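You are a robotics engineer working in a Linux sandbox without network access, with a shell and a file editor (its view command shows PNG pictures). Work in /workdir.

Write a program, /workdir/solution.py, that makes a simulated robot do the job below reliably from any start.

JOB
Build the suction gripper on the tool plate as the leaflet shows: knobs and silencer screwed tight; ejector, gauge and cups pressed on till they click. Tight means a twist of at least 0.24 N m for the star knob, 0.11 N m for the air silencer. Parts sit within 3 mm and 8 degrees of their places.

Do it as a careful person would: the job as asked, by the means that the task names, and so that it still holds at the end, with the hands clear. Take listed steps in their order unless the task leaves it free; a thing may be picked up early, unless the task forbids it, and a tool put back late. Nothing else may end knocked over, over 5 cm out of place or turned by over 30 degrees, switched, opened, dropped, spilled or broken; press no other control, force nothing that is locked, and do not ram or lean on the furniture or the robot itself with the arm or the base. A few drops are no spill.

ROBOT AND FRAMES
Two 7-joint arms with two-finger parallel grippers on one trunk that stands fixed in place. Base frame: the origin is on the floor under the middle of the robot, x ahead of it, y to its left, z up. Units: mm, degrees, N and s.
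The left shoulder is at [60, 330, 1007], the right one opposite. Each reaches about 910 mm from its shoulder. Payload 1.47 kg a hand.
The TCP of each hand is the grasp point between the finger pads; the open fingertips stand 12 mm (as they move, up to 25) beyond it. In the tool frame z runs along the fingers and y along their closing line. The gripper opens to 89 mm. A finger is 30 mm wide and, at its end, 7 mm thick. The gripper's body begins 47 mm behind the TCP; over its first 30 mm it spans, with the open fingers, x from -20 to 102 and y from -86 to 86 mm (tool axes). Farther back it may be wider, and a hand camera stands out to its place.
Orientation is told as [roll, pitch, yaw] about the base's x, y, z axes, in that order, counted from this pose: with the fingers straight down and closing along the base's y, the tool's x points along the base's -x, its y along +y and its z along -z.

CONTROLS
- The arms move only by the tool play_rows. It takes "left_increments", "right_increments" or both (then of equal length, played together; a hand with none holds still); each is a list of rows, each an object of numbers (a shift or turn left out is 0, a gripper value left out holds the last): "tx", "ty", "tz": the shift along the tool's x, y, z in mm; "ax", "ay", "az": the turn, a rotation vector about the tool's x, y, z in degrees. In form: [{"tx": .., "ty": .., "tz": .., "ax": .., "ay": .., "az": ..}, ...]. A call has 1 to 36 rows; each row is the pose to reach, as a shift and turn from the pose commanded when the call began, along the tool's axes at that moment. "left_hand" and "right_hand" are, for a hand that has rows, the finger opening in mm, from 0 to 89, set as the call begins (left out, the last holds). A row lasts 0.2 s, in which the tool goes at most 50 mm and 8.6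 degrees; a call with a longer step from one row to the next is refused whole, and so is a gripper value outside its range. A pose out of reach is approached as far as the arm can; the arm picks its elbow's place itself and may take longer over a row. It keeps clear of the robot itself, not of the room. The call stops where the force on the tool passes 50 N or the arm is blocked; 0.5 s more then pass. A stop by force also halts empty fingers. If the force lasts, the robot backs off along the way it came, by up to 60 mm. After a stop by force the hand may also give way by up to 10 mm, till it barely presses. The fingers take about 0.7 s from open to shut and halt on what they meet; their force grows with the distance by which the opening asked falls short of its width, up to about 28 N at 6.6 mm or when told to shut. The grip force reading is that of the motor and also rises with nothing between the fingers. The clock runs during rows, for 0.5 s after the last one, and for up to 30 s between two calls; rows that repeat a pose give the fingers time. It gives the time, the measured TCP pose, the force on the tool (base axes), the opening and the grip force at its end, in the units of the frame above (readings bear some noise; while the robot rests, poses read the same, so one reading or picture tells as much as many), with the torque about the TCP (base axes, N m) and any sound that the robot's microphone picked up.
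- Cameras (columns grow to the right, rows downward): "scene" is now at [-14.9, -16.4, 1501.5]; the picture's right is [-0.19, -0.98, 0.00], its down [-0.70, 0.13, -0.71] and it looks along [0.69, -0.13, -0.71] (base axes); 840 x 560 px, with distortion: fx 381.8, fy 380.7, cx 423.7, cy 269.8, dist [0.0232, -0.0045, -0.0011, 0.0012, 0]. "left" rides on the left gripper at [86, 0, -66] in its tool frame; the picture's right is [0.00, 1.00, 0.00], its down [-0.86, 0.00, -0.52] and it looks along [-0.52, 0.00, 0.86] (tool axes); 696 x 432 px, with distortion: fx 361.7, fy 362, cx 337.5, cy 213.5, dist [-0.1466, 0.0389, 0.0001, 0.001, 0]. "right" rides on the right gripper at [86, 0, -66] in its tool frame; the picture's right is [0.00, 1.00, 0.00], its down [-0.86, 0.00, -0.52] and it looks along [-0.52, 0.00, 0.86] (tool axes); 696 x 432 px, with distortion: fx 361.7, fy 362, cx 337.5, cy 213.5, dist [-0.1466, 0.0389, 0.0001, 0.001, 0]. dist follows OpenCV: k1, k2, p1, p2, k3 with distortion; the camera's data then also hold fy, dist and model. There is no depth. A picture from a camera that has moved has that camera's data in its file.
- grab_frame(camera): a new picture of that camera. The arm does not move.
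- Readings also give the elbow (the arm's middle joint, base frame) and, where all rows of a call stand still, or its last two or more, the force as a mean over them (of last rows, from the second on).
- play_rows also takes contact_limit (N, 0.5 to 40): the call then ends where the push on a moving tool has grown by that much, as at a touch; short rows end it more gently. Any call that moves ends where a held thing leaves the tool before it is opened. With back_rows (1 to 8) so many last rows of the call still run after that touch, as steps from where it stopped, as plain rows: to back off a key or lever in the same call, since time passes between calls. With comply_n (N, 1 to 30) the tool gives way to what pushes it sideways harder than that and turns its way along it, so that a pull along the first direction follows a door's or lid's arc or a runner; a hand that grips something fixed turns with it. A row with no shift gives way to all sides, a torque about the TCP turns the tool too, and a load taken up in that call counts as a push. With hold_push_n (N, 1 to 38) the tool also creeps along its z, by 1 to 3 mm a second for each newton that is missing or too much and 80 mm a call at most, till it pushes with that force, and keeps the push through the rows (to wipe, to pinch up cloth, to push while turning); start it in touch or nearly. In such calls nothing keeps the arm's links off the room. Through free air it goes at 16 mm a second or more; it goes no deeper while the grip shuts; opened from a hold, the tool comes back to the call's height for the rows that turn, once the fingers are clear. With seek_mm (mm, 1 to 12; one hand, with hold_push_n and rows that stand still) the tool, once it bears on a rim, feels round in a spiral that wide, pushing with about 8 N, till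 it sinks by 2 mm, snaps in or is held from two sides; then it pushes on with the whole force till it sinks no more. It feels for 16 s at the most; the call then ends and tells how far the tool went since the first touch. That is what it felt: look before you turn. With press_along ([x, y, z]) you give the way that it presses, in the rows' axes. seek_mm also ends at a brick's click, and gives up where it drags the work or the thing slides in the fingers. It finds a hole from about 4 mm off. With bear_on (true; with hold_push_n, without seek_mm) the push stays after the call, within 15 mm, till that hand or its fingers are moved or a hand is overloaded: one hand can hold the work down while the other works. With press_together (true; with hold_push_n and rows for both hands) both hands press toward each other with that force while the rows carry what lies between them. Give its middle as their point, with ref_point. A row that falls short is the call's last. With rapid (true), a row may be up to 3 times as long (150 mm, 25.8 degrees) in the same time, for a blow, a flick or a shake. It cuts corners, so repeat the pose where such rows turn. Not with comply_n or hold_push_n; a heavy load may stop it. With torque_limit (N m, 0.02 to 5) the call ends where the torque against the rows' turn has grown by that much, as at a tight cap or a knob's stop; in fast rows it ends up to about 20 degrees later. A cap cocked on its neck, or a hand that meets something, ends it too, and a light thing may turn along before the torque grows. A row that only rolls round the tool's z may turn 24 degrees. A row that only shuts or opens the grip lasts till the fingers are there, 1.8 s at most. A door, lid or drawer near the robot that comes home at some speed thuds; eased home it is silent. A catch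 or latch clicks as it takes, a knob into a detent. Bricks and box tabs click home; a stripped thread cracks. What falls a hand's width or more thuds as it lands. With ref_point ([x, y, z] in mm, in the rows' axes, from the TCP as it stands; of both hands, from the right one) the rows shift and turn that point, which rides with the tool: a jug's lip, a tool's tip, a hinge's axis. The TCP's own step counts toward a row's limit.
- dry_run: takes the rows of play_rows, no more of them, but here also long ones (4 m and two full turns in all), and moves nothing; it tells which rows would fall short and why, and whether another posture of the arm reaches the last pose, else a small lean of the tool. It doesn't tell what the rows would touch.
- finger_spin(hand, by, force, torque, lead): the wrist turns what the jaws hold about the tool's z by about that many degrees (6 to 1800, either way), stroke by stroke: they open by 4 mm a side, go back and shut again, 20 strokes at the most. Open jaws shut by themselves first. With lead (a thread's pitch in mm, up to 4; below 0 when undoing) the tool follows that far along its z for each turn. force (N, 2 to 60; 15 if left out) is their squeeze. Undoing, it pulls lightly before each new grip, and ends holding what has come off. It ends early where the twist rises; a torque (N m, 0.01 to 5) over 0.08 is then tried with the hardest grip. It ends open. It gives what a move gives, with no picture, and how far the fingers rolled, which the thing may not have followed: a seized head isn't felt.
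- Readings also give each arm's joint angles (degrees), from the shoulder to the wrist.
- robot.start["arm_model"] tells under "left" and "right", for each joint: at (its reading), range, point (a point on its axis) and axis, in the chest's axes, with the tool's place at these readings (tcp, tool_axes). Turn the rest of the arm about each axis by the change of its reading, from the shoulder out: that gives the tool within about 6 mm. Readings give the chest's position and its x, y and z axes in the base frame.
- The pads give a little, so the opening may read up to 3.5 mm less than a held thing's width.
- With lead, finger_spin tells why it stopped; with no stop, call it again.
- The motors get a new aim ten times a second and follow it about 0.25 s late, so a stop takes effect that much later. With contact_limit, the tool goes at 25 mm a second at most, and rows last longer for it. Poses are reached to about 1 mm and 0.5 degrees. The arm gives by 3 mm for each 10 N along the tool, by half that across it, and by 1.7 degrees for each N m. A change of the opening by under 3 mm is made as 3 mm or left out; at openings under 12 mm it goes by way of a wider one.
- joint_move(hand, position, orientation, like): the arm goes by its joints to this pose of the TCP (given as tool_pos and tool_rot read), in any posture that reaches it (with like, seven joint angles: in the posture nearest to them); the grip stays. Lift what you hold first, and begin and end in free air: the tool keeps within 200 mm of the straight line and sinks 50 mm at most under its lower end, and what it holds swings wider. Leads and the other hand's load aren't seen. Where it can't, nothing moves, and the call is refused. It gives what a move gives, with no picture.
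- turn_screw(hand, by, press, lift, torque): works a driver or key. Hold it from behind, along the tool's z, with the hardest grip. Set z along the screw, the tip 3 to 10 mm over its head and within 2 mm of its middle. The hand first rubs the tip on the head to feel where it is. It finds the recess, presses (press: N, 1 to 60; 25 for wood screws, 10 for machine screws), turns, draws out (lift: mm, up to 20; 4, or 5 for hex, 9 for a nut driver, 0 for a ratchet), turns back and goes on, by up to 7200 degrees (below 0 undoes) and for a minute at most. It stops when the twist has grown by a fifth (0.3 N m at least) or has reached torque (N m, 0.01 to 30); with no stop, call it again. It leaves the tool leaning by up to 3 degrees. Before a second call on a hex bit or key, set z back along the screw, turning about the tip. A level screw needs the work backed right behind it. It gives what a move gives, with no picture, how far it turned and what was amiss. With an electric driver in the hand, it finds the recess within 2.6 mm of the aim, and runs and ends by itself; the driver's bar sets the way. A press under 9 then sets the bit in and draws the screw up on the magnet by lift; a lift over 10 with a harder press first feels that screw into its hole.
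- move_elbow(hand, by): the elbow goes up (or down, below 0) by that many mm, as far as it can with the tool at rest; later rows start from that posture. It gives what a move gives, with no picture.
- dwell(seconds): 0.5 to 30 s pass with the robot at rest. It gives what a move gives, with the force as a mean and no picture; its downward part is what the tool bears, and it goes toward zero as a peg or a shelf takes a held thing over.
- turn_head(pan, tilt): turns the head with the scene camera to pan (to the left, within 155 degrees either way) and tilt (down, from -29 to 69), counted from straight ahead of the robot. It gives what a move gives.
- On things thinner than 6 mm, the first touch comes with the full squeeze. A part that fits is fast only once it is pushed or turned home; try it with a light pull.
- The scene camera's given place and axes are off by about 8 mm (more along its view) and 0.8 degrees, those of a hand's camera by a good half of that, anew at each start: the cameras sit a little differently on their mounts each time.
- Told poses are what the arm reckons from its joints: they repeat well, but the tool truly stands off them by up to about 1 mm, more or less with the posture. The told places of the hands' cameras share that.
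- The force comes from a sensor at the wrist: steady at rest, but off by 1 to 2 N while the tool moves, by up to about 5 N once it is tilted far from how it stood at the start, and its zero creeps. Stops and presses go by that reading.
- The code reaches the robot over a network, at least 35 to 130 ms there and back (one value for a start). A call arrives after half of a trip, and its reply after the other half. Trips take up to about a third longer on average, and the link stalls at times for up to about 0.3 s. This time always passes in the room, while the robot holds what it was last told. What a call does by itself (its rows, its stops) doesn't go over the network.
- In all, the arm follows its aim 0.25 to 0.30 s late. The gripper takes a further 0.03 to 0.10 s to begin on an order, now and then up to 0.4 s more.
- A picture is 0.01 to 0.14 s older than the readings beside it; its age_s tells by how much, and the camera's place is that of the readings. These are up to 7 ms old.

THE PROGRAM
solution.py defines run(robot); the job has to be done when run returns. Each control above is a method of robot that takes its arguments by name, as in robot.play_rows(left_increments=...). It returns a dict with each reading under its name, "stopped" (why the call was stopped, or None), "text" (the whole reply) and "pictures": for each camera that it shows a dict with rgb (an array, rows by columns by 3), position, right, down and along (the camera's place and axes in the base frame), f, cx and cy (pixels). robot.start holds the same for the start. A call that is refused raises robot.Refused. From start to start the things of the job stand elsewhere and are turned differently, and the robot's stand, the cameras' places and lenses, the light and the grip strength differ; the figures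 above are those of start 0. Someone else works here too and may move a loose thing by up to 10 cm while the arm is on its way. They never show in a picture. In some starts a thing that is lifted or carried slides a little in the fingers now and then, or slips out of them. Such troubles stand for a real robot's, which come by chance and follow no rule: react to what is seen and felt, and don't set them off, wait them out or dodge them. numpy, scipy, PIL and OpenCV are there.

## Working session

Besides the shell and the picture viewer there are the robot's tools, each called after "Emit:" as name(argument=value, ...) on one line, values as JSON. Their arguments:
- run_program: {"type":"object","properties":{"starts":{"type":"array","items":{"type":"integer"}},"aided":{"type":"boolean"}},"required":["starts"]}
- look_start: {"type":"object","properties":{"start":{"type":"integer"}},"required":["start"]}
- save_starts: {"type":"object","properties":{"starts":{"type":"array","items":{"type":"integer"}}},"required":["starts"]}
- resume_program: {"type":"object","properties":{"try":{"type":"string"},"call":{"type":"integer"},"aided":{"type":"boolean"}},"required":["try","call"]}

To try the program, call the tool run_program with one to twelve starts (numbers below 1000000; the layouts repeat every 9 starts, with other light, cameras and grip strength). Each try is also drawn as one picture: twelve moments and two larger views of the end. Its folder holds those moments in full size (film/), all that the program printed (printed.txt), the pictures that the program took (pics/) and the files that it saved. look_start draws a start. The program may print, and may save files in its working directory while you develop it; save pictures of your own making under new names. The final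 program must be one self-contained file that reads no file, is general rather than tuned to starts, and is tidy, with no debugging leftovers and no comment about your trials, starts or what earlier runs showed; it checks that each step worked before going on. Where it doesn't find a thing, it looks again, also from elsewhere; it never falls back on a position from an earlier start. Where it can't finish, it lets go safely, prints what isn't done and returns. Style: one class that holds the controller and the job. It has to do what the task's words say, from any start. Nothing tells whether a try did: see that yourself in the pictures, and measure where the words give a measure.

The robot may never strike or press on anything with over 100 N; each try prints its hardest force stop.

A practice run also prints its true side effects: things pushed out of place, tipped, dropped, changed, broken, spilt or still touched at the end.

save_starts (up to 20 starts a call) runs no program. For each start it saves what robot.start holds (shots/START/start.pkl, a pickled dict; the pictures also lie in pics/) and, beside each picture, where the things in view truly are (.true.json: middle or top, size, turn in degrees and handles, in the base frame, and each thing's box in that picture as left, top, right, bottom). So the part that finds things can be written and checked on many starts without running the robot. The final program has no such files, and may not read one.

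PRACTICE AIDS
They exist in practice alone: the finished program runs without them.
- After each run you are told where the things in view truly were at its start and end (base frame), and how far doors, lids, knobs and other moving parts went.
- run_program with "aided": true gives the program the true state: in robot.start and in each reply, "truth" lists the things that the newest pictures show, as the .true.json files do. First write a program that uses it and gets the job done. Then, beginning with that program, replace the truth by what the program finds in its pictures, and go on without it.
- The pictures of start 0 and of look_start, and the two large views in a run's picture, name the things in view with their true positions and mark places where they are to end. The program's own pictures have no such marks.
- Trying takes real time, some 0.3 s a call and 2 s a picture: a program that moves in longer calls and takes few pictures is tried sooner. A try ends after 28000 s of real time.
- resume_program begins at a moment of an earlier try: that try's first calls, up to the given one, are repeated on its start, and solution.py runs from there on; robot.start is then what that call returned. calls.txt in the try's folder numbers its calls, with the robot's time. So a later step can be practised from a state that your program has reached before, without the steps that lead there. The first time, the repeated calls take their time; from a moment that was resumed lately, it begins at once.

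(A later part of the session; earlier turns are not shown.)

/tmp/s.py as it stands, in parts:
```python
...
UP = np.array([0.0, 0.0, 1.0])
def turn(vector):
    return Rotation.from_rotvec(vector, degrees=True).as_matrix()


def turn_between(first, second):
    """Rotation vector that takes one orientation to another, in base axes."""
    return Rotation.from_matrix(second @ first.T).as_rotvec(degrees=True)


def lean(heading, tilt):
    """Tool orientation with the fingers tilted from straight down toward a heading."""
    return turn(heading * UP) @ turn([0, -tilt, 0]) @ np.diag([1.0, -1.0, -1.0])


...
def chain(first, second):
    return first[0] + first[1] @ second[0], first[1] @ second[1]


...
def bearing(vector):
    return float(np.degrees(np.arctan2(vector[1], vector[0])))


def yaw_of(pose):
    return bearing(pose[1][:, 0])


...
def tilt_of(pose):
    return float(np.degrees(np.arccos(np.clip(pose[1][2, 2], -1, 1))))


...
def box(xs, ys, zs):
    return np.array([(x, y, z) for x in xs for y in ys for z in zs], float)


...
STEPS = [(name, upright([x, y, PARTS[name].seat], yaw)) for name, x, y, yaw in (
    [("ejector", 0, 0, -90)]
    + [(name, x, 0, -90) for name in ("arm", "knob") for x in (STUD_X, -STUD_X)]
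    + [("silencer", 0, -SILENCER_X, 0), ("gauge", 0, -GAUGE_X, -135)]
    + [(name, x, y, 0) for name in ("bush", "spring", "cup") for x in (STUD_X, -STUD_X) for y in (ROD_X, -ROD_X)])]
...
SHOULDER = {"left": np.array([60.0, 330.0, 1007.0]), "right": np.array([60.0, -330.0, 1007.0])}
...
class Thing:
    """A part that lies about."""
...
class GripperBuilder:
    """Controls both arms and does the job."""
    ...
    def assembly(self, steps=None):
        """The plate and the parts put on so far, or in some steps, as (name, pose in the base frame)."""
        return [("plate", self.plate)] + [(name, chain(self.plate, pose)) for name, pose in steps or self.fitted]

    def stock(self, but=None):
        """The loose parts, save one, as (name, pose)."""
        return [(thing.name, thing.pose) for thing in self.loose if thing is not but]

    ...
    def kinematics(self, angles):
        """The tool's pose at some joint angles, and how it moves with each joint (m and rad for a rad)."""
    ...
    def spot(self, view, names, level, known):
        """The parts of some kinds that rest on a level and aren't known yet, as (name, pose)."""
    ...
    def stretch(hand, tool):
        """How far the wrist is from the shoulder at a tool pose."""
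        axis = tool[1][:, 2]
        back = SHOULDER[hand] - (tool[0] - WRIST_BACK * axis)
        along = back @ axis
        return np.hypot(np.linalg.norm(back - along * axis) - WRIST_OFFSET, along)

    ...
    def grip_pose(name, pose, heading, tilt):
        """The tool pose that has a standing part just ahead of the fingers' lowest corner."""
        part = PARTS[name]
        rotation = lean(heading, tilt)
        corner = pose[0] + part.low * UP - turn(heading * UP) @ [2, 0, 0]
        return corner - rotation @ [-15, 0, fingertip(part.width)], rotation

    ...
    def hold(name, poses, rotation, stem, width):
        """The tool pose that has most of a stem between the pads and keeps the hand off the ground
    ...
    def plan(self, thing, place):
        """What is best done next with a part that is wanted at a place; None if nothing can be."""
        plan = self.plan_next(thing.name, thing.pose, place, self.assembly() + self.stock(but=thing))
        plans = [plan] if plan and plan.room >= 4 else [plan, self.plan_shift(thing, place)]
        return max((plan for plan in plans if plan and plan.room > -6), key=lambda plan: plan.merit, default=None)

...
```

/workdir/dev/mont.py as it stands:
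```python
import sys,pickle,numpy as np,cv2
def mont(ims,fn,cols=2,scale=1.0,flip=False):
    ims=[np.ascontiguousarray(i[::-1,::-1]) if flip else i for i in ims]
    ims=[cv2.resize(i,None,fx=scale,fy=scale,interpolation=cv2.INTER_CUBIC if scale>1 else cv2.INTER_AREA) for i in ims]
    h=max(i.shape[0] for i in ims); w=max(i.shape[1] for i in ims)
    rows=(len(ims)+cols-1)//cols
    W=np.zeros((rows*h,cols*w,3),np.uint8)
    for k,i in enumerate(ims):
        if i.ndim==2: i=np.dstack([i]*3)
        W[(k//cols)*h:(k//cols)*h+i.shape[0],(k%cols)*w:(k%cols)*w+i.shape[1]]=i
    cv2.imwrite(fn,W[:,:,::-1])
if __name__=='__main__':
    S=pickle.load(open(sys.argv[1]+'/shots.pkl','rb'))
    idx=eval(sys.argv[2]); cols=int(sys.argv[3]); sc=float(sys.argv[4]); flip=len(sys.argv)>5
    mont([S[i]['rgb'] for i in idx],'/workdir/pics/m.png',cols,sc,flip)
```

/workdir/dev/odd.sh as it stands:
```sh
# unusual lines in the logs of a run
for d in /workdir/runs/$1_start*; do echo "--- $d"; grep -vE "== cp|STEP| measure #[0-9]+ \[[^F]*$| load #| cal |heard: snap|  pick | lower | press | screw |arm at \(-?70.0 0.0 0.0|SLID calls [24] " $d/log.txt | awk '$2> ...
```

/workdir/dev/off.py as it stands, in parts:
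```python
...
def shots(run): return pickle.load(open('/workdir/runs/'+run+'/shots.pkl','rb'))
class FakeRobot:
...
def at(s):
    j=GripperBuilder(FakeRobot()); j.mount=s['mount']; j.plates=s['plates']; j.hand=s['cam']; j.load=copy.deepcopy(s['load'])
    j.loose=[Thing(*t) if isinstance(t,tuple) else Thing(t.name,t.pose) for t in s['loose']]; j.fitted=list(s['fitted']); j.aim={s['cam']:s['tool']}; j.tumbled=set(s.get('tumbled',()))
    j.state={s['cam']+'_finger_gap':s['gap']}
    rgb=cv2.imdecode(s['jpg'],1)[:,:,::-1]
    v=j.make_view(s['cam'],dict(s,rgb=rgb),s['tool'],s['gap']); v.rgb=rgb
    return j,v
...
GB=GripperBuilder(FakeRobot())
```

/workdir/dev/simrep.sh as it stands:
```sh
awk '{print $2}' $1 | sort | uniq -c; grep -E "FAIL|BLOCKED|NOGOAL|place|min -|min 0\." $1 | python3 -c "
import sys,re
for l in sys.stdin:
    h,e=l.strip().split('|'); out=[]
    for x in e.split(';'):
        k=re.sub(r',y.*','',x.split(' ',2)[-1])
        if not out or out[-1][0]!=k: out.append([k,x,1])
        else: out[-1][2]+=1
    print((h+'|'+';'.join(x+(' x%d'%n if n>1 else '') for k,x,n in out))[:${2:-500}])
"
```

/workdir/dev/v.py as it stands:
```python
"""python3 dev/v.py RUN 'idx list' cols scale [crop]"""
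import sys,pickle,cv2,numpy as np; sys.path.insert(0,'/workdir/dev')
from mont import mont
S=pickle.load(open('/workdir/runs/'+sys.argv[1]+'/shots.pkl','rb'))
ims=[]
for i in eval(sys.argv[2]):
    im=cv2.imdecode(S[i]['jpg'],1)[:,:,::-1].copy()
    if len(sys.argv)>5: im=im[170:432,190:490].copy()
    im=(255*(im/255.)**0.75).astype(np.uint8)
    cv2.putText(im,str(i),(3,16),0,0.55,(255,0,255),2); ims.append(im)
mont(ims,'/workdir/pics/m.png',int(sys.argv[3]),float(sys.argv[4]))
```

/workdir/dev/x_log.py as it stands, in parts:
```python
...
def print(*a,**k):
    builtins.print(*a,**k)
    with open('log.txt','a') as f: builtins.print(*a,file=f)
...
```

```bash
cd /workdir; python3 dev/v.py 050_start125 "[14,49,50,51,52,53]" 2 1.0; python3 - <<'E'
import pickle
h=pickle.load(open('/workdir/runs/050_start125/hist.pkl','rb'))
for n,k,kw,r in h:
    if 548<=n<=568: print(n,k,{a:(b if not isinstance(b,list) else len(b)) for a,b in kw.items()},r.get('left_tool_pos'),r.get('left_tool_rot'),r.get('left_ft_force'),r.get('left_finger_gap'),r.get('stopped'))
E
```

```text
548 dry_run {'left_increments': 11} None None None None None
549 play_rows {'left_increments': 15, 'left_hand': 89.0} [874.0, 261.9, 858.0] [0.0, 45.0, -179.7] [0.4, 0.4, 0.4] 88.4 None
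551 dry_run {'left_increments': 4} None None None None None
552 play_rows {'left_increments': 6, 'left_hand': 44.0} [874.5, 261.2, 833.1] [0.0, 45.0, -179.6] [0.0, 0.4, 0.3] 44.4 None
553 play_rows {'left_increments': 2} [874.9, 261.4, 818.3] [0.0, 45.0, -179.7] [-0.1, 0.1, 0.1] 44.4 None
554 play_rows {'left_increments': 2} [875.4, 260.1, 817.8] [0.0, 45.0, 179.8] [0.0, 0.5, 0.5] 44.4 None
555 play_rows {'left_increments': 2} [876.8, 261.3, 818.1] [0.0, 45.0, -179.6] [0.0, 0.3, 0.3] 44.4 None
556 play_rows {'left_increments': 2} [876.5, 260.2, 817.7] [0.0, 45.0, 179.9] [0.1, 0.2, 0.1] 44.4 None
558 play_rows {'left_increments': 2} [876.5, 260.3, 817.7] [0.0, 45.0, 179.9] [0.2, 0.4, 0.3] 44.4 None
559 play_rows {'left_increments': 8, 'contact_limit': 6} [876.6, 259.8, 773.7] [0.0, 45.0, 179.9] [0.4, 0.4, 0.7] 44.4 None
560 play_rows {'left_increments': 2, 'left_hand': 0.0} [876.0, 259.9, 773.2] [0.0, 45.0, 179.9] [0.3, 0.2, 0.1] 0.0 None
561 play_rows {'left_increments': 2, 'left_hand': 44.0} [876.0, 259.9, 773.2] [0.0, 45.0, 179.9] [0.4, 0.5, 0.3] 43.6 None
562 play_rows {'left_increments': 3} [876.5, 259.7, 818.2] [0.0, 45.0, 179.8] [0.2, 0.4, 0.2] 43.6 None
563 play_rows {'left_increments': 2} [875.0, 261.3, 833.7] [0.0, 45.0, -179.6] [0.2, 0.4, 0.3] 43.6 None
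564 dry_run {'left_increments': 4} None None None None None
565 play_rows {'left_increments': 2} [874.9, 261.4, 839.3] [0.0, 44.9, -179.7] [0.3, 0.5, 0.1] 43.6 None
566 play_rows {'left_increments': 8, 'left_hand': 89.0} [874.9, 263.5, 858.3] [0.2, 45.0, 160.3] [0.8, 0.3, 0.2] 88.4 None
568 dry_run {'left_increments': 4} None None None None None
```

View /workdir/pics/m.png

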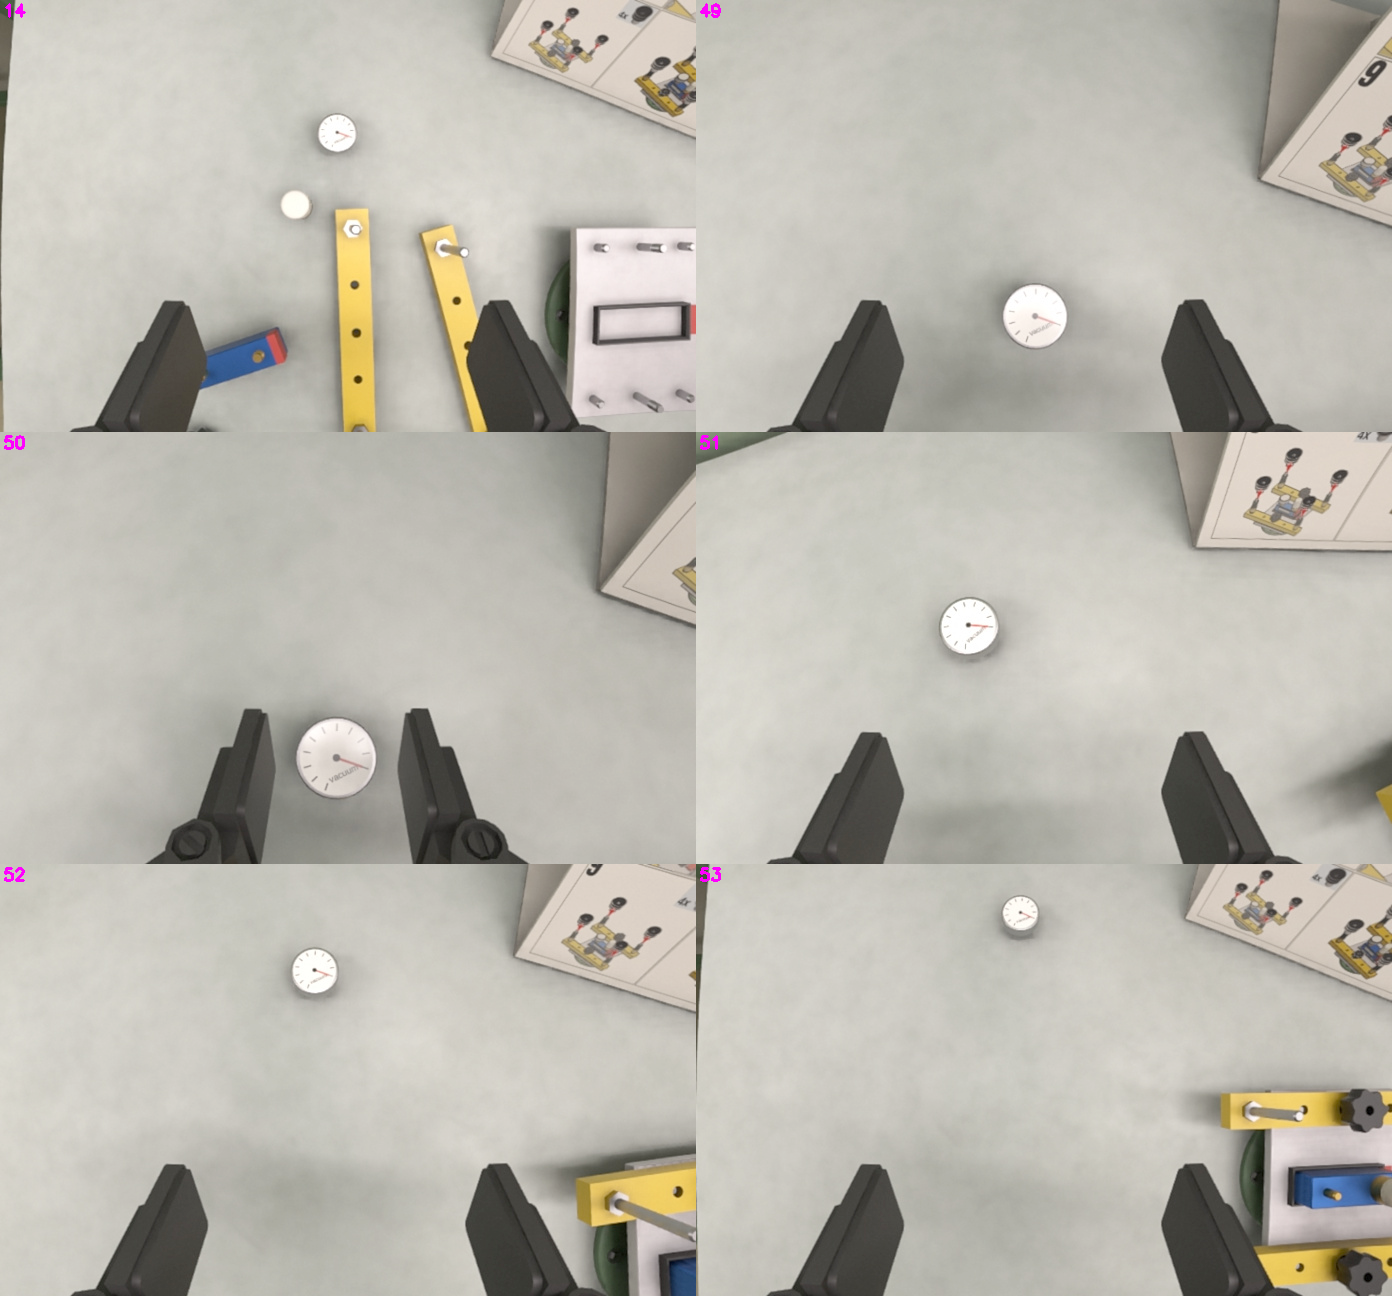

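```bash
cd /workdir; cat dev/off.py; cat dev/t59.py; cat dev/t83.py; cd dev; sh simrep.sh /tmp/simm.txt 260 | grep -E "^ +[0-9]+ (ok|FAIL)$|FAIL|BLOCK|NOGOAL" | cut -c1-250 | head -60
```

```text
import sys,pickle,json,glob,time,copy; sys.path.insert(0,'/workdir/dev')
from mont import mont
exec(''.join(open(f).read() for f in sorted(glob.glob('/workdir/src/[a-y]_*.py'))))
np.set_printoptions(precision=2,suppress=True,linewidth=170)
def shots(run): return pickle.load(open('/workdir/runs/'+run+'/shots.pkl','rb'))
class FakeRobot:
    Refused=RuntimeError
    start={h+k:v for h in('left','right') for k,v in(('_tool_pos',[0,0,0]),('_tool_rot',[0,0,0]))}
    start['arm_model']=pickle.load(open('/workdir/shots/0/start.pkl','rb'))['arm_model']
def at(s):
    j=GripperBuilder(FakeRobot()); j.mount=s['mount']; j.plates=s['plates']; j.hand=s['cam']; j.load=copy.deepcopy(s['load'])
    j.loose=[Thing(*t) if isinstance(t,tuple) else Thing(t.name,t.pose) for t in s['loose']]; j.fitted=list(s['fitted']); j.aim={s['cam']:s['tool']}; j.tumbled=set(s.get('tumbled',()))
    j.state={s['cam']+'_finger_gap':s['gap']}
    rgb=cv2.imdecode(s['jpg'],1)[:,:,::-1]
    v=j.make_view(s['cam'],dict(s,rgb=rgb),s['tool'],s['gap']); v.rgb=rgb
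    return j,v
def canvas(v,sc=2): return cv2.resize((255*np.clip(v.image/1.7,0,1)**0.7).astype(np.uint8),None,fx=sc,fy=sc,interpolation=cv2.INTER_CUBIC)
def dots(im,px,sc,col,r=0):
    for a in px:
        x,y=((a+.5)*sc-.5).round().astype(int)
        if 0<=x<im.shape[1] and 0<=y<im.shape[0]: cv2.circle(im,(int(x),int(y)),r,col,-1)
def proj(j,v,P): return j.pixels(v,j.flatten(j.camera(v),np.atleast_2d(P)))
def draw(j,v,items,sc=2,im=None):
    im=canvas(v,sc) if im is None else im
    for model,pose in items:
        for sp,a,n,p in j.outline(v,model,pose): dots(im,a,sc,(255,0,255),1 if sc>2 else 0)
    return im
GB=GripperBuilder(FakeRobot())
from off import *
from multiprocessing import Pool
S=shots('036_start82'); s=S[90]
def one(a):
    name,x,y=a
    j,v=at(s); j.plates={h:upright([710,-20,785]) for h in SIDE}
    k=max(i for i,(n,_) in enumerate(STEPS) if n==name); j.fitted=list(STEPS[:k]); j.hand='right'
    t=Thing(name,upright([x,y,740])); j.loose=[t]
    if j.part_clearance(name,t.pose,cloud(j.assembly()))<1 or np.hypot(x-710,y+20)<70: return '  '
    p=j.plan(t,chain(j.plate,STEPS[k][1]))
    return ' #' if p is None else ' -' if p.room<-2 else ' o' if p.room<1 else ' s' if p.purpose=='shift' else ' .'
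if __name__=='__main__':
  with Pool(2) as P:
    for name in sys.argv[1:]:
        ys=range(-50,-183,-12) if name in('bush','spring','cup') else range(10,143,12)
        print(name,list(ys)[0],'..',list(ys)[-1])
        for x in range(848,600,-16): print(x,''.join(P.map(one,[(name,x,y) for y in ys])))
from t80 import *
REAL=pickle.load(open('/tmp/layouts.pkl','rb'))
class M(S):
    def handle(s,thing,plan,replan):
        if s.done==s.k and not s.moved and plan.purpose=='take':
            rng=s.rng
            for _ in range(200):
                a=rng.uniform(0,360); d=turn(a*UP)@[rng.uniform(50,100),0,0]; n=thing.name
                p=about(shifted(thing.pose,d),thing.pose[0]+d,rng.uniform(-30,30))
                if PARTS[n].round and n not in('knob','gauge') and rng.random()<0.25:
                    p=resting(n,turn(rng.uniform(0,360)*UP)@turn([FALLS[n].rolls[rng.integers(len(FALLS[n].rolls))] if n=='cup' else 90,0,0]),PARTS[n].height/2*UP,p[0],740)
                if free(n,p,s.stock(thing),4) and 480<p[0][0]<915: break
            thing.pose=p; s.moved=True; s.ev=['%d MOVED %s(%.0f,%.0f) t%.0f'%(s.done,n,*middle_of(n,p)[:2],tilt_of(p))]; return False
        if plan.purpose=='tip':
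            s.hand=plan.hand; s.rooms.append(plan.room); s.ev.append('%d tip room %.1f'%(s.done,plan.room)+' BLOCKED'*int(plan.room<-1.5))
            if plan.room<-1.5: s.balked.append(plan.tool)
            else:
                p=plan.poses[-1]; thing.pose=upright(np.r_[p[0][:2],740]) if thing.name in('bush','spring') and plumb(p) else p
            return False
        return super().handle(thing,plan,replan)
def one(seed):
    rng=np.random.default_rng(seed); L=layout(rng) if seed%2 else [(n,at_height(p,740)) for n,p in REAL[seed//2%len(REAL)]]; t0=time.time()
    s=M(FakeRobot()); s.plates={'left':PL,'right':PL}; s.loose=[Thing(*t) for t in L]; s.ev=[]; s.rooms=[]; res='ok'; s.rng=rng; s.k=rng.integers(19); s.moved=False
    try:
        for name,spot in STEPS:
            s.make_room(); place=chain(PL,STEPS[2][1] if name=='arm' else spot)
            s.fetch(name,place); s.plan_place(name,s.grip,place)
            s.fitted.append((name,spot)); s.done+=1
    except (Impasse,Trouble) as e: res='FAIL step %d %s'%(s.done,e)
    line='%d %s min %.1f %.0fs | %s'%(seed,res,min(s.rooms or [9]),time.time()-t0,'; '.join(s.ev))
    open(sys.argv[3],'a').write(line+'\n')
if __name__=='__main__':
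    with Pool(2) as P: P.map(one,range(int(sys.argv[1]),int(sys.argv[2])),1)
      9 FAIL
    354 ok
1184 FAIL step 2 no arm was found that could be picked up min -3.6 5s | 1 MOVED arm(663,85) t0; 1 take arm(663,85,y4) hd4 room -2.3 BLOCKED x2; 2 shift arm(663,85,y4) hd4 room -2.1 BLOCKED x2; 2 take arm(663,85,y4) hd4 room -2.3 BLOCKED; 2 shift arm(
1212 FAIL step 2 no arm was found that could be picked up min -5.5 1s | 1 MOVED arm(705,62) t0; 2 shift arm(705,62,y-1) hd-21 room -5.5 BLOCKED
1241 FAIL step 2 no arm was found that could be picked up min -4.5 2s | 2 MOVED arm(831,133) t0; 2 take arm(831,133,y-12) hd-12 room -4.5 BLOCKED x13
1264 FAIL step 18 no cup was found that could be picked up min -4.3 10s | 18 MOVED cup(820,-130) t0; 18 shift cup(820,-130,y23) hd70 room -4.3 BLOCKED x4
1266 FAIL step 14 no spring was found that could be picked up min -6.0 11s | 14 MOVED spring(660,-89) t0; 14 shift spring(660,-89,y-18) hd0 room -6.0 BLOCKED x2
1283 FAIL step 2 no arm was found that could be picked up min 9.9 0s | 2 MOVED arm(911,255) t0
1306 FAIL step 18 no cup was found that could be picked up min -3.4 20s | 18 MOVED cup(807,-141) t0; 18 shift cup(807,-141,y-17) hd70 room -2.4 BLOCKED x7
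1316 FAIL step 18 no cup was found that could be picked up min 6.9 16s | 15 MOVED cup(845,-130) t87
1454 FAIL step 14 no spring was found that could be picked up min -4.9 31s | 14 MOVED spring(656,-97) t0; 14 shift spring(656,-97,y13) hd60 room -2.3 BLOCKED; 14 shift cup(686,-275,y0) hd-10 room 9.8 ->(540,-270); 14 shift cup(704,-205,y0) hd20 room 
```

```bash
cd /workdir/dev; pkill -f t83.py; cat > t90.py <<'E'
from off import *
S=shots('050_start125')
GripperBuilder.within_reach=lambda s,p: True
for i in (51,52,53):
    j,v=at(S[i]); j.loose=[t for t in j.loose if t.name!='gauge']
    f=j.spot(v,['gauge'],j.bench,j.assembly()+j.stock())
    for n,p in f:
        print(i,n,p[0],yaw_of(p),np.linalg.norm((p[0]-SHOULDER['left'])[:2]))
        t=Thing(n,p); j.loose.append(t)
        pl=j.plan(t,chain(j.plate,STEPS[6][1])); print(pl and (pl.purpose,pl.room,pl.merit,tilt_of(pl.tool),j.stretch('left',pl.tool)))
        for tilt in (45,55,60,65,70,75,80):
            tool=j.grip_pose('gauge',p,bearing(p[0]-SHOULDER['left']),tilt)
            h=j.hold('gauge',[p],lean(bearing(p[0]-SHOULDER['left']),tilt),box((0,),(0,),np.linspace(11,25,7)),35)
            print(tilt,j.stretch('left',tool),h and (h[0],j.stretch('left',h)))
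E
python3 t90.py; cat ../runs/050_start125/printed.txt
```

```text
51 gauge [962.75 271.37 739.76] -112.0 904.6514848392716
None
45 677.6355015412628 (array([956.65, 271.76, 769.53]), np.float64(680.2079478185906))
55 664.5325723256592 (array([952.34, 272.04, 767.51]), np.float64(667.7637524970407))
60 662.3459756181444 (array([951.53, 272.1 , 766.56]), np.float64(667.0227529471131))
65 663.150188108691 (array([952.16, 272.06, 764.92]), np.float64(670.6717493273796))
70 666.9283084703161 (array([952.99, 272.  , 763.45]), np.float64(677.2007522798262))
75 672.7634116222899 (array([951.6 , 272.09, 764.9 ]), np.float64(682.6516832906874))
80 663.7309121280285 (array([949.46, 272.23, 772.29]), np.float64(671.548485189781))
52 gauge [963.35 271.76 739.76] -109.99999999999999 905.2257360031101
None
45 678.2017187158903 (array([957.25, 272.15, 769.53]), np.float64(680.7737124774595))
55 665.0907952705783 (array([952.94, 272.43, 767.51]), np.float64(668.3212746923585))
60 662.8989385414071 (array([952.13, 272.48, 766.56]), np.float64(667.5750482127594))
65 663.6971324227095 (array([952.76, 272.44, 764.92]), np.float64(671.2181045650709))
70 667.4686133679206 (array([953.59, 272.39, 763.45]), np.float64(677.7407476555211))
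75 673.3308597967541 (array([952.2 , 272.48, 764.9 ]), np.float64(683.2191373877515))
80 664.2949584807421 (array([950.06, 272.62, 772.29]), np.float64(672.1139659610827))
53 gauge [963.7  271.78 739.76] -109.99999999999999 905.5758500117771
None
45 678.5469411242691 (array([957.61, 272.17, 769.53]), np.float64(681.1186593364567))
55 665.4311504528329 (array([953.29, 272.45, 767.51]), np.float64(668.6612031451476))
60 663.2360911205936 (array([952.48, 272.5 , 766.56]), np.float64(667.9117941470107))
65 664.0306203991518 (array([953.11, 272.46, 764.92]), np.float64(671.5512336060078))
70 667.7980585489743 (array([953.94, 272.41, 763.45]), np.float64(678.0700039456211))
75 673.6768317622797 (array([952.55, 272.49, 764.9 ]), np.float64(683.5651128775503))
80 664.6388593153329 (array([950.41, 272.63, 772.29]), np.float64(672.4587400613599))
Stopped: no gauge was found that could be picked up. Not put on: 1 x gauge, 4 x bush, 4 x spring, 4 x cup
```

```bash
cd /workdir/dev; cat > t91.py <<'E'
from off import *
from scipy.optimize import minimize
a=FakeRobot.start['arm_model']['left']
for k,v in a.items(): print(k,np.array(v))
j=GB; j.hand='left'; j.state={'chest position':[0.1,-0.2,1007.1]}
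arm=j.arms['left']
rng=np.random.default_rng(0)
d=turn(-3.7*UP)@[1,0,0]
for tilt in (45,55,60,65,70,75,80,90):
    R=lean(-3.7,tilt); best=None
    for k in range(6):
        def cons(q):
            t,_=j.kinematics(q); 
            return np.r_[(t[0][2]-766)/10,np.cross(d,t[0]-SHOULDER['left'])[2]/10,turn_between(t[1],R)]
        q0=np.array([60,0,0,30,0,0,0])+rng.normal(0,25,7)
        r=minimize(lambda q:-(j.kinematics(q)[0][0]@d)/10,np.clip(q0,*arm.range.T),bounds=arm.range,constraints={'type':'eq','fun':cons},method='SLSQP',options={'maxiter':200})
        if np.abs(cons(r.x)).max()<0.05 and (best is None or r.fun<best.fun): best=r
    t=j.kinematics(best.x)[0]; print(tilt,t[0],j.stretch('left',t),best.x)
E
python3 t91.py; grep -n "reach" ../runs/*/log.txt | cut -c1-220 | head -20
```

```text
at [  39.42  -14.21  -14.06  122.56   -3.61   71.31 -153.07]
range [[-175.  175.]
 [-116.  118.]
 [-175.  175.]
 [  -3.  181.]
 [-175.  175.]
 [ -95.  178.]
 [-175.  175.]]
point [[ 60.  330.    0. ]
 [ 60.  330.    0. ]
 [  4.5 375.7 284. ]
 [ 50.7 354.2 296.5]
 [364.2 200.3 259.8]
 [364.2 200.3 259.8]
 [431.9 165.9 162.8]]
axis [[ 0.    0.   -1.  ]
 [ 0.64  0.77  0.  ]
 [ 0.19 -0.16 -0.97]
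 [ 0.43  0.9  -0.06]
 [-0.84  0.43  0.32]
 [ 0.45  0.89  0.  ]
 [ 0.   -0.    1.  ]]
slides [False False False False False False False]
tcp [431.8 165.9  13. ]
tool_axes [[-1.  0.  0.]
 [ 0.  1.  0.]
 [-0.  0. -1.]]
45 [831.98 280.08 766.  ] 558.2698658963191 [ 174.14  -87.02 -110.11   29.04   89.95  -41.06 -152.54]
55 [932.3  273.59 766.  ] 648.6522622621665 [ 3.69 94.29 -0.   22.91  0.04  7.81 -0.05]
60 [932.24 273.59 766.  ] 648.5995600313161 [   5.65  116.44 -171.41   22.86  175.     26.21   -3.13]
65 [929.37 273.78 766.  ] 648.6245240966715 [ 3.68 98.33  0.05 22.91 -0.01 -6.23 -0.06]
70 [923.54 274.16 766.  ] 648.6156455588125 [  3.68 100.43   0.08  22.91  -0.03 -13.33  -0.07]
75 [917.43 274.55 766.  ] 648.640283655546 [   3.43  109.35  175.     22.91   -0.39  -18.54 -174.72]
80 [327.77 312.68 766.  ] 129.0707868490559 [159.77 -48.98 175.   180.36 145.91 124.71 157.98]
90 [877.09 277.16 766.  ] 595.1226517384188 [ 14.35 118.   -87.94  29.31  59.26 -32.96  38.65]
../runs/023_start6/log.txt:62: 252   328    ! ['right hand out of reach, approached as far as the arm can: row 12 (row 12: joint 2, 4 at its end (1 is at the shoulder); short by 17.0 mm an']
../runs/023_start6/log.txt:64: 255   334    ! ['right hand out of reach, approached as far as the arm can: row 18 (row 18: the arm is stretched; short by 19.0 mm and 0.0 degrees)']
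../runs/023_start6/log.txt:65: 257   336    ! ['right hand out of reach, approached as far as the arm can: row 1 (row 1: the arm is stretched; short by 23.0 mm and 0.0 degrees)']
../runs/026_start1/log.txt:101: 548  1072    ! ['right hand out of reach, approached as far as the arm can: row 7 (row 7: joint 7 at its end (1 is at the shoulder); short by 22.0 mm and 4.0 degrees)'] [631.8 -73.9 887.6]
../runs/026_start1/log.txt:103: 552  1077    ! ['right hand out of reach, approached as far as the arm can: row 1 (row 1: joint 7 at its end (1 is at the shoulder); short by 31.0 mm and 5.0 degrees)'] [636.9 -67.4 847.9]
../runs/026_start1/log.txt:104:Trouble: a pose is out of reach.
../runs/026_start1/log.txt:105: 554  1079    ! ['right hand out of reach, approached as far as the arm can: row 1 (row 1: joint 7 at its end (1 is at the shoulder); short by 8.0 mm and 0.0 degrees)'] [636.6 -66.3 864.3] 
../runs/026_start1/log.txt:111: 561  1095    ! ['right hand out of reach, approached as far as the arm can: row 3 (row 3: joint 7 at its end (1 is at the shoulder); short by 31.0 mm and 6.0 degrees)', 'stops so far: 1, t
../runs/026_start1/log.txt:115: 565  1100    ! ['right hand out of reach, approached as far as the arm can: row 1 (row 1: joint 7 at its end (1 is at the shoulder); short by 31.0 mm and 5.0 degrees)', 'stops so far: 1, t
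../runs/026_start1/log.txt:116:Trouble: a pose is out of reach.
../runs/026_start1/log.txt:118: 567  1102    ! ['right hand out of reach, approached as far as the arm can: row 1 (row 1: joint 7 at its end (1 is at the shoulder); short by 6.0 mm and 0.0 degrees)', 'stops so far: 1, th
../runs/026_start1/log.txt:123: 572  1110    ! ['right hand out of reach, approached as far as the arm can: row 1 (row 1: joint 7 at its end (1 is at the shoulder); short by 27.0 mm and 6.0 degrees)', 'stops so far: 1, t
../runs/026_start1/log.txt:124:Trouble: a pose is out of reach.
../runs/026_start1/log.txt:126: 574  1117    ! ['right hand out of reach, approached as far as the arm can: row 2 (row 2: joint 7 at its end (1 is at the shoulder); short by 25.0 mm and 0.0 degrees)', 'stops so far: 1, t
../runs/026_start1/log.txt:134: 581  1140    ! ['right hand out of reach, approached as far as the arm can: row 3 (row 3: joint 7 at its end (1 is at the shoulder); short by 28.0 mm and 5.0 degrees)', 'stops so far: 2, t
../runs/026_start1/log.txt:138: 585  1145    ! ['right hand out of reach, approached as far as the arm can: row 1 (row 1: joint 7 at its end (1 is at the shoulder); short by 30.0 mm and 5.0 degrees)', 'stops so far: 2, t
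../runs/026_start1/log.txt:139:Trouble: a pose is out of reach.
../runs/026_start1/log.txt:141: 587  1147    ! ['right hand out of reach, approached as far as the arm can: row 1 (row 1: joint 7 at its end (1 is at the shoulder); short by 4.0 mm and 0.0 degrees)', 'stops so far: 2, th
../runs/026_start2/log.txt:58: 274   513    ! ['left hand out of reach, approached as far as the arm can: row 9 (row 9: joint 7 at its end (1 is at the shoulder); short by 0.0 mm and 6.0 degrees)'] [638.1 -16.4 840.1] by
../runs/026_start2/log.txt:59: 275   517    ! ['left hand out of reach, approached as far as the arm can: row 13 (row 13: the arm is stretched; short by 2.0 mm and 9.0 degrees)'] [634.9 -19.3 832.9] by screw_home put_on
```

```bash
cd /workdir; sh dev/odd.sh 050 | grep -vE "route: tried|SWING.*by run|FAILED hd|SWING.*by work|felt after|grasp True|set down|SHIFT cup|is built|MISPRED" | awk '/start125/{s=1} /start126/{s=0} !s' | cut -c1-200
```

```text
--- /workdir/runs/050_start119
 980  1485   notice #49 0.3s -cup[ 591 -127] missing {'cup': 1}
1023  1548   notice #58 0.8s +cup[ 600 -205]t87 missing {}
1334  1969   notice #101 1.3s +cup[ 541 -211]t87 missing {}
1337  1975   TIP cup (541.2 -229.4 762.6 y179 t87) right hd 89 tilt -14 room 9.9  #102
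1356  2002   notice #104 1.1s +cup[ 541 -208] missing {}
1392  2046 END real 1942 cpu 60
--- /workdir/runs/050_start120
  43    61   notice #15 2.0s +knob[544 235] missing {'ejector': 1, 'knob': 1}
  46    65   notice #16 2.4s +knob[566 422] +ejector[705 393] missing {}
  72   105   notice #19 0.2s +cup[ 539 -489] missing {}
 774  1382    ! ['stopped in row 5 (right hand): the held thing left the tool; the commanded pose is now the measured one'] [ 668.3 -181.9  859.3] by travel travel
Trouble: a part slipped out of the fingers.
 779  1388   notice #84 0.2s +spring[ 681 -181]t90 missing {}
 782  1391   SHIFT spring (690.8 -172.9 747.4 y-51 t90) right hd 39 tilt 45 room 12.4  #85
 803  1420   notice #87 0.2s +spring[ 540 -190]t90 missing {}
 806  1425   TIP spring (550.3 -196.9 747.4 y57 t90) right hd -33 tilt -15 room 37.4  #88
 818  1438    grasp False gap 25.8
 819  1440   PICK FAILED None 25.8
 823  1445   notice #90 0.1s -spring[ 539 -190]t90 missing {'spring': 1}
 826  1450   notice #91 0.2s +spring[ 523 -104]t90 missing {}
 829  1454   SHIFT spring (513.1 -113.8 747.4 y131 t90) right hd 41 tilt 30 room 27.3  #92
 850  1483   notice #94 0.1s +spring[ 542 -187]t90 missing {}
 853  1491   TIP spring (531.9 -180.3 747.4 y60 t90) right hd -30 tilt 65 room 26.8  #95
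 872  1521   notice #97 0.1s +spring[ 544 -187] missing {}
1046  1738 END real 1601 cpu 60
--- /workdir/runs/050_start121
  49    74   SHIFT bush (625.5 -94.6 739.5 y0 t0) right hd 60 tilt 45 room 3.7 slant #16
  71   110   notice #18 0.1s +bush[ 539 -489] missing {}
 828  1488    ! ['stopped in row 7 (right hand): the held thing left the tool; the commanded pose is now the measured one'] [ 731.  -190.1  885.2] by travel travel
Trouble: a part slipped out of the fingers.
 833  1493   notice #91 0.4s +cup[ 702 -204]t62 missing {}
 895  1586   notice #98 0.8s +cup[ 541 -188] missing {}
 917  1616   notice #101 1.2s +cup[ 539 -329]t62 missing {}
 957  1673   TIP cup (556.5 -329.0 749.2 y-90 t62) right hd 0 tilt 51 room 125.1  #106
 976  1698   notice #108 1.2s +cup[ 539 -330] missing {}
1017  1749 END real 1643 cpu 81
--- /workdir/runs/050_start122
  44    62   notice #15 2.3s +knob[576 398] missing {}
  71   103   notice #18 0.2s +cup[ 542 -490] missing {}
 919  1547 END real 1408 cpu 55
--- /workdir/runs/050_start123
 308   541   notice #39 0.5s -knob[531 295] missing {'knob': 1}
 309   543   PICK FAILED None 43.5
 313   548   notice #40 3.2s +knob[571 208] missing {}
 603  1135   notice #59 0.2s +cup[ 543 -412] missing {}
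 927  1558 END real 1470 cpu 72
--- /workdir/runs/050_start124
 659  1225      SLID calls 12 rise 9.9
Trouble: the bush did not slide home.
 680  1251   notice #68 0.3s +bush[ 638 -168] missing {}
 945  1579 END real 1504 cpu 57
--- /workdir/runs/050_start126
 891  1577 END real 1487 cpu 67
--- /workdir/runs/050_start127
  43    61   notice #15 2.3s +knob[568 319] +knob[578 242] missing {}
 614  1168    ! ['stopped in row 5 (right hand): the held thing left the tool; the commanded pose is now the measured one'] [ 663.2 -361.   802.8] by travel travel
Trouble: a part slipped out of the fingers.
 620  1174   notice #61 0.3s +bush[ 674 -400] missing {}
 932  1571 END real 1511 cpu 57
--- /workdir/runs/050_start128
  41    62   notice #14 2.1s +gauge[678 430] +knob[543 355] +ejector[702 329] missing {}
 920  1622 END real 1456 cpu 49
--- /workdir/runs/050_start129
  37    53    SWING right [  62   33  -59   84 -134  -47  151] [ -2 -14   0 137   3  26  -5] [600.  -68.9 999.3] [ 560.  -350.4 1010.5] None by travel
  51    68   notice #15 1.7s +silencer[764 339] +gauge[860 346] +arm[702 124] +arm[736 249] missing {'ejector': 1, 'knob': 2}
  54    73   notice #16 2.0s +knob[543 235] +ejector[704 394] missing {'knob': 1}
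  57    77   notice #17 2.1s +knob[564 422] missing {}
  83   116   notice #20 0.2s +cup[ 541 -488] missing {}
 922  1622   notice #95 0.1s -cup[ 541 -488] missing {'cup': 1}
 923  1623   PICK FAILED None 53.6
 927  1628   notice #96 0.7s +cup[ 615 -555]t87 missing {}
 959  1673   TIP cup (600.3 -541.7 761.1 y47 t87) right hd -43 tilt -14 room 348.0  #101
 978  1707   notice #103 0.5s +cup[ 617 -556] missing {}
1018  1758 END real 1622 cpu 51
--- /workdir/runs/050_start130
  43    63   notice #15 2.1s +knob[520 333] +knob[593 270] missing {}
  51    77   SHIFT bush (625.2 -94.8 740.3 y0 t0) right hd 60 tilt 45 room 3.8 slant #17
  73   114   notice #19 0.2s +bush[ 540 -452] missing {}
 943  1668 END real 1632 cpu 69
```

```bash
cd /workdir; grep -h "screw " runs/050_start126/log.txt runs/050_start119/log.txt; grep -hE "notice.* -[a-z]+\[.*" runs/0[345]*/log.txt | grep -E "\+" | sed -E 's/missing.*//; s/.*notice #[0-9]+ [0-9.]+s//' | cut -c1-90 | head -70
```

```text
 286   537    screw 28 0.00 0.07 0.14 0.17 0.18 0.03 | 0.05 0.05 0.02 0.02 0.00 0.41 0.38 0.62 0.59 0.48
 418   840    screw 29 0.03 0.08 0.09 0.12 0.10 0.04 | 0.08 0.01 0.05 0.37 0.42 0.53 0.23 0.71 0.84 0.58
 501  1024    screw 14 0.02 0.11 0.15 0.12 0.11 0.04 | 0.02 0.01 0.03 0.05 0.04 0.03 0.37 0.32 0.46 0.49
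 481   722    screw 30 0.18 0.14 0.13 0.11 0.10 0.10 | 0.23 0.11 0.12 0.39 0.21 0.27 0.46 0.71 0.59 0.82
 656  1057    screw 28 0.18 0.15 0.08 0.07 0.09 0.08 | 0.19 0.23 0.39 0.46 0.55 0.53 0.34 0.59 0.53 0.69
 935  1424    screw 15 0.17 0.18 0.17 0.19 0.16 0.19 | 0.30 0.28 0.32 0.18 0.18 0.36 0.39 0.40 0.56 0.51
 +spring[ 690 -300] -spring[ 748 -296] 
 +knob[635 312] -knob[568 319] 
 +cup[ 542 -491] -knob[ 515 -673] 
 +knob[  728 -1101]t90 -knob[ 510 -680]t180 
 +cup[ 697 -340]t62 +cup[ 709 -182]t62 -cup[ 714 -161] 
 +bush[ 600 -326] -bush[ 550 -354] 
 +gauge[677 485] -gauge[676 431] 
 +ejector[683 400] -ejector[688 340] 
 +silencer[908 376] -silencer[896 301] 
 +spring[ 639 -303] -spring[ 563 -303] 
 +knob[598 328] -knob[605 329] 
 +knob[586 418] -knob[567 318] 
 +gauge[811 287] -gauge[861 345] 
 +knob[625 424] -knob[576 395] 
 +bush[585  -1] -bush[598 -77] 
 +gauge[774 308] -gauge[756 397] 
 +bush[ 607 -244] -bush[ 558 -273] 
 +cup[ 735 -353] +cup[ 718 -162] +cup[ 800 -221] -cup[ 732 -337] -cup[ 791 -208] 
 +cup[ 737 -364]t62 +cup[ 798 -229]t62 -cup[ 733 -354] -cup[ 800 -215] 
 +cup[ 800 -219] -cup[ 798 -229]t62 
 +cup[ 735 -355] -cup[ 735 -367]t62 
 +bush[ 527 -158] -knob[ 607 -140] 
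 +silencer[837 404] -silencer[764 338] 
 +bush[ 600 -154] -bush[ 570 -158] 
 +gauge[912 325] -gauge[861 346] 
 +bush[ 600 -324] -bush[ 530 -284] 
 +cup[ 755 -206] -cup[ 714 -148] 
 +cup[ 774 -220] -cup[ 782 -228] 
 +ejector[754 315] -ejector[671 333] 
 +bush[ 502 -344] -bush[ 523 -282] 
```

```bash
cd /workdir; awk '$1>=975' runs/050_start119/log.txt | grep -vE "route: tried|felt after|load #|measure #|lower|press" | cut -c1-170 | head -70; echo; awk '$1>=625 && $1<=705' runs/050_start124/log.txt | cut -c1-170
```

```text
 975  1477 == cp 7 real 1340 cpu 33
 975  1477 STEP 7 bush [70. 97. 21.]
 980  1485   notice #49 0.3s -cup[ 591 -127] missing {'cup': 1}
 980  1485   pick bush (527.1 -222.3 740.8 y0 t0) right hd 10 tilt 40 room 24.5  #49
1001  1515 == cp 8 real 1373 cpu 35
1001  1515 STEP 8 bush [ 70. -97.  21.]
1023  1548   notice #58 0.8s +cup[ 600 -205]t87 missing {}
1026  1551   pick bush (577.7 -388.6 740.8 y0 t0) right hd -10 tilt 40 room 26.3  #59
1047  1581 == cp 9 real 1430 cpu 41
1047  1581 STEP 9 bush [-70.  97.  21.]
1050  1584   pick bush (571.3 -281.3 740.8 y0 t0) right hd 10 tilt 40 room 15.3  #63
1069  1619      SLID calls 2 rise 1.9
1071  1621 == cp 10 real 1469 cpu 42
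1071  1621 STEP 10 bush [-70. -97.  21.]
1074  1625   pick bush (694.4 -169.9 740.8 y0 t0) right hd 60 tilt 40 room 9.8  #67
1096  1654 == cp 11 real 1511 cpu 44
1096  1654 STEP 11 spring [70. 97. 37.]
1099  1657   pick spring (693.2 -228.2 740.8 y0 t0) right hd 10 tilt 40 room 11.7  #71
1121  1687 == cp 12 real 1546 cpu 45
1121  1687 STEP 12 spring [ 70. -97.  37.]
1124  1692   pick spring (521.9 -304.7 740.8 y0 t0) right hd 0 tilt 40 room 51.8  #75
1146  1724 == cp 13 real 1606 cpu 48
1146  1724 STEP 13 spring [-70.  97.  37.]
1149  1728   pick spring (752.4 -376.6 740.8 y0 t0) right hd 0 tilt 40 room 15.0  #79
1171  1760 == cp 14 real 1649 cpu 50
1171  1760 STEP 14 spring [-70. -97.  37.]
1174  1764   pick spring (622.9 -262.0 740.8 y0 t0) right hd 20 tilt 40 room 10.0  #83
1193  1790 == cp 15 real 1684 cpu 51
1193  1790 STEP 15 cup [70. 97. 63.]
1196  1794   pick cup (824.1 -325.9 740.8 y0 t0) right hd 0 tilt 40 room 22.5  #87
1225  1831    ! ['heard: snap'] [776.7  75.3 889.9] by push push
1236  1846 == cp 16 real 1753 cpu 52
1236  1846 STEP 16 cup [ 70. -97.  63.]
1239  1851   pick cup (730.3 -290.9 740.8 y0 t0) right hd 0 tilt 40 room 23.7  #91
1264  1881    ! ['heard: snap'] [ 775.8 -118.5  890.6] by push push
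1274  1893 == cp 17 real 1802 cpu 54
1274  1893 STEP 17 cup [-70.  97.  63.]
1277  1897   pick cup (780.4 -210.3 740.8 y0 t0) right hd 60 tilt 40 room 10.6  #95
1301  1928    ! ['heard: snap'] [636.5  73.3 890.5] by push push
1310  1939 == cp 18 real 1846 cpu 55
1310  1939 STEP 18 cup [-70. -97.  63.]
1313  1943   SHIFT cup (602.9 -225.7 762.6 y-174 t87) right hd 6 tilt 30 room 9.1  #99
1323  1955    grasp True gap 33.5
1323  1955    set down (540.2 -230.4 762.6 y-180 t87)
1334  1969   notice #101 1.3s +cup[ 541 -211]t87 missing {}
1337  1975   TIP cup (541.2 -229.4 762.6 y179 t87) right hd 89 tilt -14 room 9.9  #102
1347  1986    grasp True gap 37.2
1356  2002   notice #104 1.1s +cup[ 541 -208] missing {}
1359  2005   pick cup (541.4 -208.5 740.8 y0 t0) right hd 10 tilt 40 room 54.7  #105
1381  2032    ! ['heard: snap'] [ 635.4 -118.6  890.8] by push push
The suction gripper is built.
1392  2046 END real 1942 cpu 60

 626  1151   pick bush (638.0 -168.4 739.5 y0 t0) right hd 50 tilt 45 room 13.6 slant #61
 637  1162    load #63 [0. 0. 0.] bias 0.0 sup 0.48/67 gap 18.8 
 641  1166    load #64 [0. 0. 0.] bias 0.0 sup 0.57/67 gap 18.8 
 641  1166    measure #64 [ 0.5 -0.   0. ] 0.1  hd 20
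 647  1176      lower [ 0.7 -0.2 10.3] F [0.6 0.9 0.3] gap 18.8
 659  1225      SLID calls 12 rise 9.9
 660  1227    set down (638.1 -168.5 739.5 y0 t0)
 664  1234      felt after 12.2 of 32.0 F [0.4 0.5 1. ]
 665  1236      felt after 0.2 of 10.0 F [0.7 0.6 0.3]
 680  1251   notice #68 0.3s +bush[ 638 -168] missing {}
 681  1251    route: tried 2 dry 1 strain 1.4 0.1s [-11 -17  16 145   6  19   0] -> [ -50   34   64  129   57    3 -106] 
 683  1257   pick bush (638.4 -168.7 739.5 y0 t0) right hd 50 tilt 45 room 13.6 slant #69
 694  1268    load #71 [-0.  0.  0.] bias 0.0 sup 0.46/67 gap 18.3 
 698  1272    load #72 [-0.2 -0.  -0. ] bias 0.0 sup 0.69/67 gap 18.3 
 698  1272    measure #72 [0.8 0.5 0. ] 0.3  hd 20
 702  1281      lower [ 0.1 -0.4 -0.1] F [0.5 0.3 0.9] gap 18.3
 704  1283 == cp 11 real 1173 cpu 45
 704  1283 STEP 11 spring [70. 97. 37.]
```

```bash
cd /workdir; cp -r src src_v8; cat dev/sub.py dev/res.sh dev/full.py; cat dev/t80.py; cat dev/simrep.sh
```

```text
def sub(f,a,b):
    f='/workdir/src/'+f if not f.startswith('dev') else '/workdir/'+f
    s=open(f).read(); assert s.count(a)==1,(f,a,s.count(a)); open(f,'w').write(s.replace(a,b))
# usage: res.sh RUN call [stop] -> builds a solution that resumes there
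cd /workdir
cat > dev/resume.py <<F
def run(robot):
    j=X(robot,('$1',$2)); X.prepare=lambda s:None
    step=X.do_step
    def do_step(s,*a):
        if s.done>=${3:-99}: raise Impasse('stop')
        return step(s,*a)
    X.do_step=do_step
    try:
        j.work(); j.log('END real %.0f'%(time.time()-j.t0))
    except Exception: print(traceback.format_exc())
    finally: j.save()
F
sh dev/mk.sh resume; grep -E "^ *$2 .*== cp" runs/$1/log.txt
def run(robot):
    j=X(robot)
    try:
        j.work(); j.log('END real %.0f cpu %.0f'%(time.time()-j.t0,time.process_time()))
    except Exception: print(traceback.format_exc())
    finally: j.save()
from off import *
from scipy.spatial import cKDTree
from multiprocessing import Pool
import os
PL=upright([710,-20,785])
R=[('arm',(620,750),(110,170),(-37,37)),('arm',(650,840),(205,265),(-15,15)),('ejector',(650,730),(295,405),(-110,-45)),('silencer',(725,910),(175,365),(0,0)),('gauge',(665,895),(245,440),(-180,-95))]
R+=[('knob',(510,720),(225,430),(0,60))]*2+[('cup',(575,835),(-380,-110),(0,0))]*4+[('bush',(505,705),(-460,-65),(0,0))]*4+[('spring',(510,765),(-440,-55),(0,0))]*4
foot=lambda n,p: placed(p,SKELETONS[n])[:,:2]
def free(n,p,L,gap=16):
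    f=foot(n,p)
    if cKDTree(foot('plate',PL)).query(f)[0].min()<1 or np.all(np.abs(p[0][:2]-PL[0][:2])<(87,65)): return False
    return not L or cKDTree(np.vstack([foot(*t) for t in L])).query(f)[0].min()>gap and all(apart(p,q)>25 for _,q in L)
def layout(rng):
    while True:
        L=[]
        for n,xs,ys,a in R:
            for _ in range(300):
                p=upright([rng.uniform(*xs),rng.uniform(*ys),740],rng.uniform(*a))
                if free(n,p,L): L.append((n,p)); break
            else: break
        else: return L
class S(GripperBuilder):
    def take_stock(s):
        pts=cKDTree(cloud(s.stock()+s.assembly())[:,:2]); s.bare|=pts.query(placed(s.plate,SPOTS)[:,:2])[0]>30
    def handle(s,thing,plan,replan):
        s.hand=plan.hand; tag='%d %s %s(%.0f,%.0f,y%.0f) hd%.0f room %.1f'%(s.done,plan.purpose,thing.name,*thing.pose[0][:2],yaw_of(thing.pose),wrap(heading_of(plan.tool)),plan.room)
        s.rooms.append(plan.room)
        if plan.room<-1.5: s.ev.append(tag+' BLOCKED'); s.balked.append(plan.tool); return False
        if plan.purpose=='shift':
            goal=s.plan_clearing(thing,plan)
            if goal is None: s.ev.append(tag+' NOGOAL'); s.balked.append(plan.tool); return False
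            s.ev.append(tag+' ->(%.0f,%.0f)'%tuple(goal[0][:2])); thing.pose=goal; return False
        if plan.room<3: s.ev.append(tag)
        s.grip=chain(inverse(plan.tool),thing.pose); s.loose.remove(thing); return True
def one(seed):
    rng=np.random.default_rng(seed); L=layout(rng); t0=time.time()
    s=S(FakeRobot()); s.plates={'left':PL,'right':PL}; s.loose=[Thing(*t) for t in L]; s.ev=[]; s.rooms=[]; res='ok'
    try:
        for name,spot in STEPS:
            s.make_room(); place=chain(PL,STEPS[2][1] if name=='arm' else spot)
            s.fetch(name,place); p=s.plan_place(name,s.grip,place); tool=chain(p,inverse(s.grip))
            room=min(s.clearance(shifted(tool,r*UP),PARTS[name].width+PLAY,s.obstacles(s.assembly()+s.stock(),p[0])) for r in (0,20,40))
            if room<1.5 and name!='ejector': s.ev.append('%d place %s room %.1f'%(s.done,name,room))
            s.fitted.append((name,spot)); s.done+=1
    except (Impasse,Trouble) as e: res='FAIL step %d %s'%(s.done,e)
    line='%d %s min %.1f %.0fs | %s'%(seed,res,min(s.rooms),time.time()-t0,'; '.join(s.ev))
    open(sys.argv[3],'a').write(line+'\n')
if __name__=='__main__':
    with Pool(2) as P: P.map(one,range(int(sys.argv[1]),int(sys.argv[2])),1)
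awk '{print $2}' $1 | sort | uniq -c; grep -E "FAIL|BLOCKED|NOGOAL|place|min -|min 0\." $1 | python3 -c "
import sys,re
for l in sys.stdin:
    h,e=l.strip().split('|'); out=[]
    for x in e.split(';'):
        k=re.sub(r',y.*','',x.split(' ',2)[-1])
        if not out or out[-1][0]!=k: out.append([k,x,1])
        else: out[-1][2]+=1
    print((h+'|'+';'.join(x+(' x%d'%n if n>1 else '') for k,x,n in out))[:${2:-500}])
"
```

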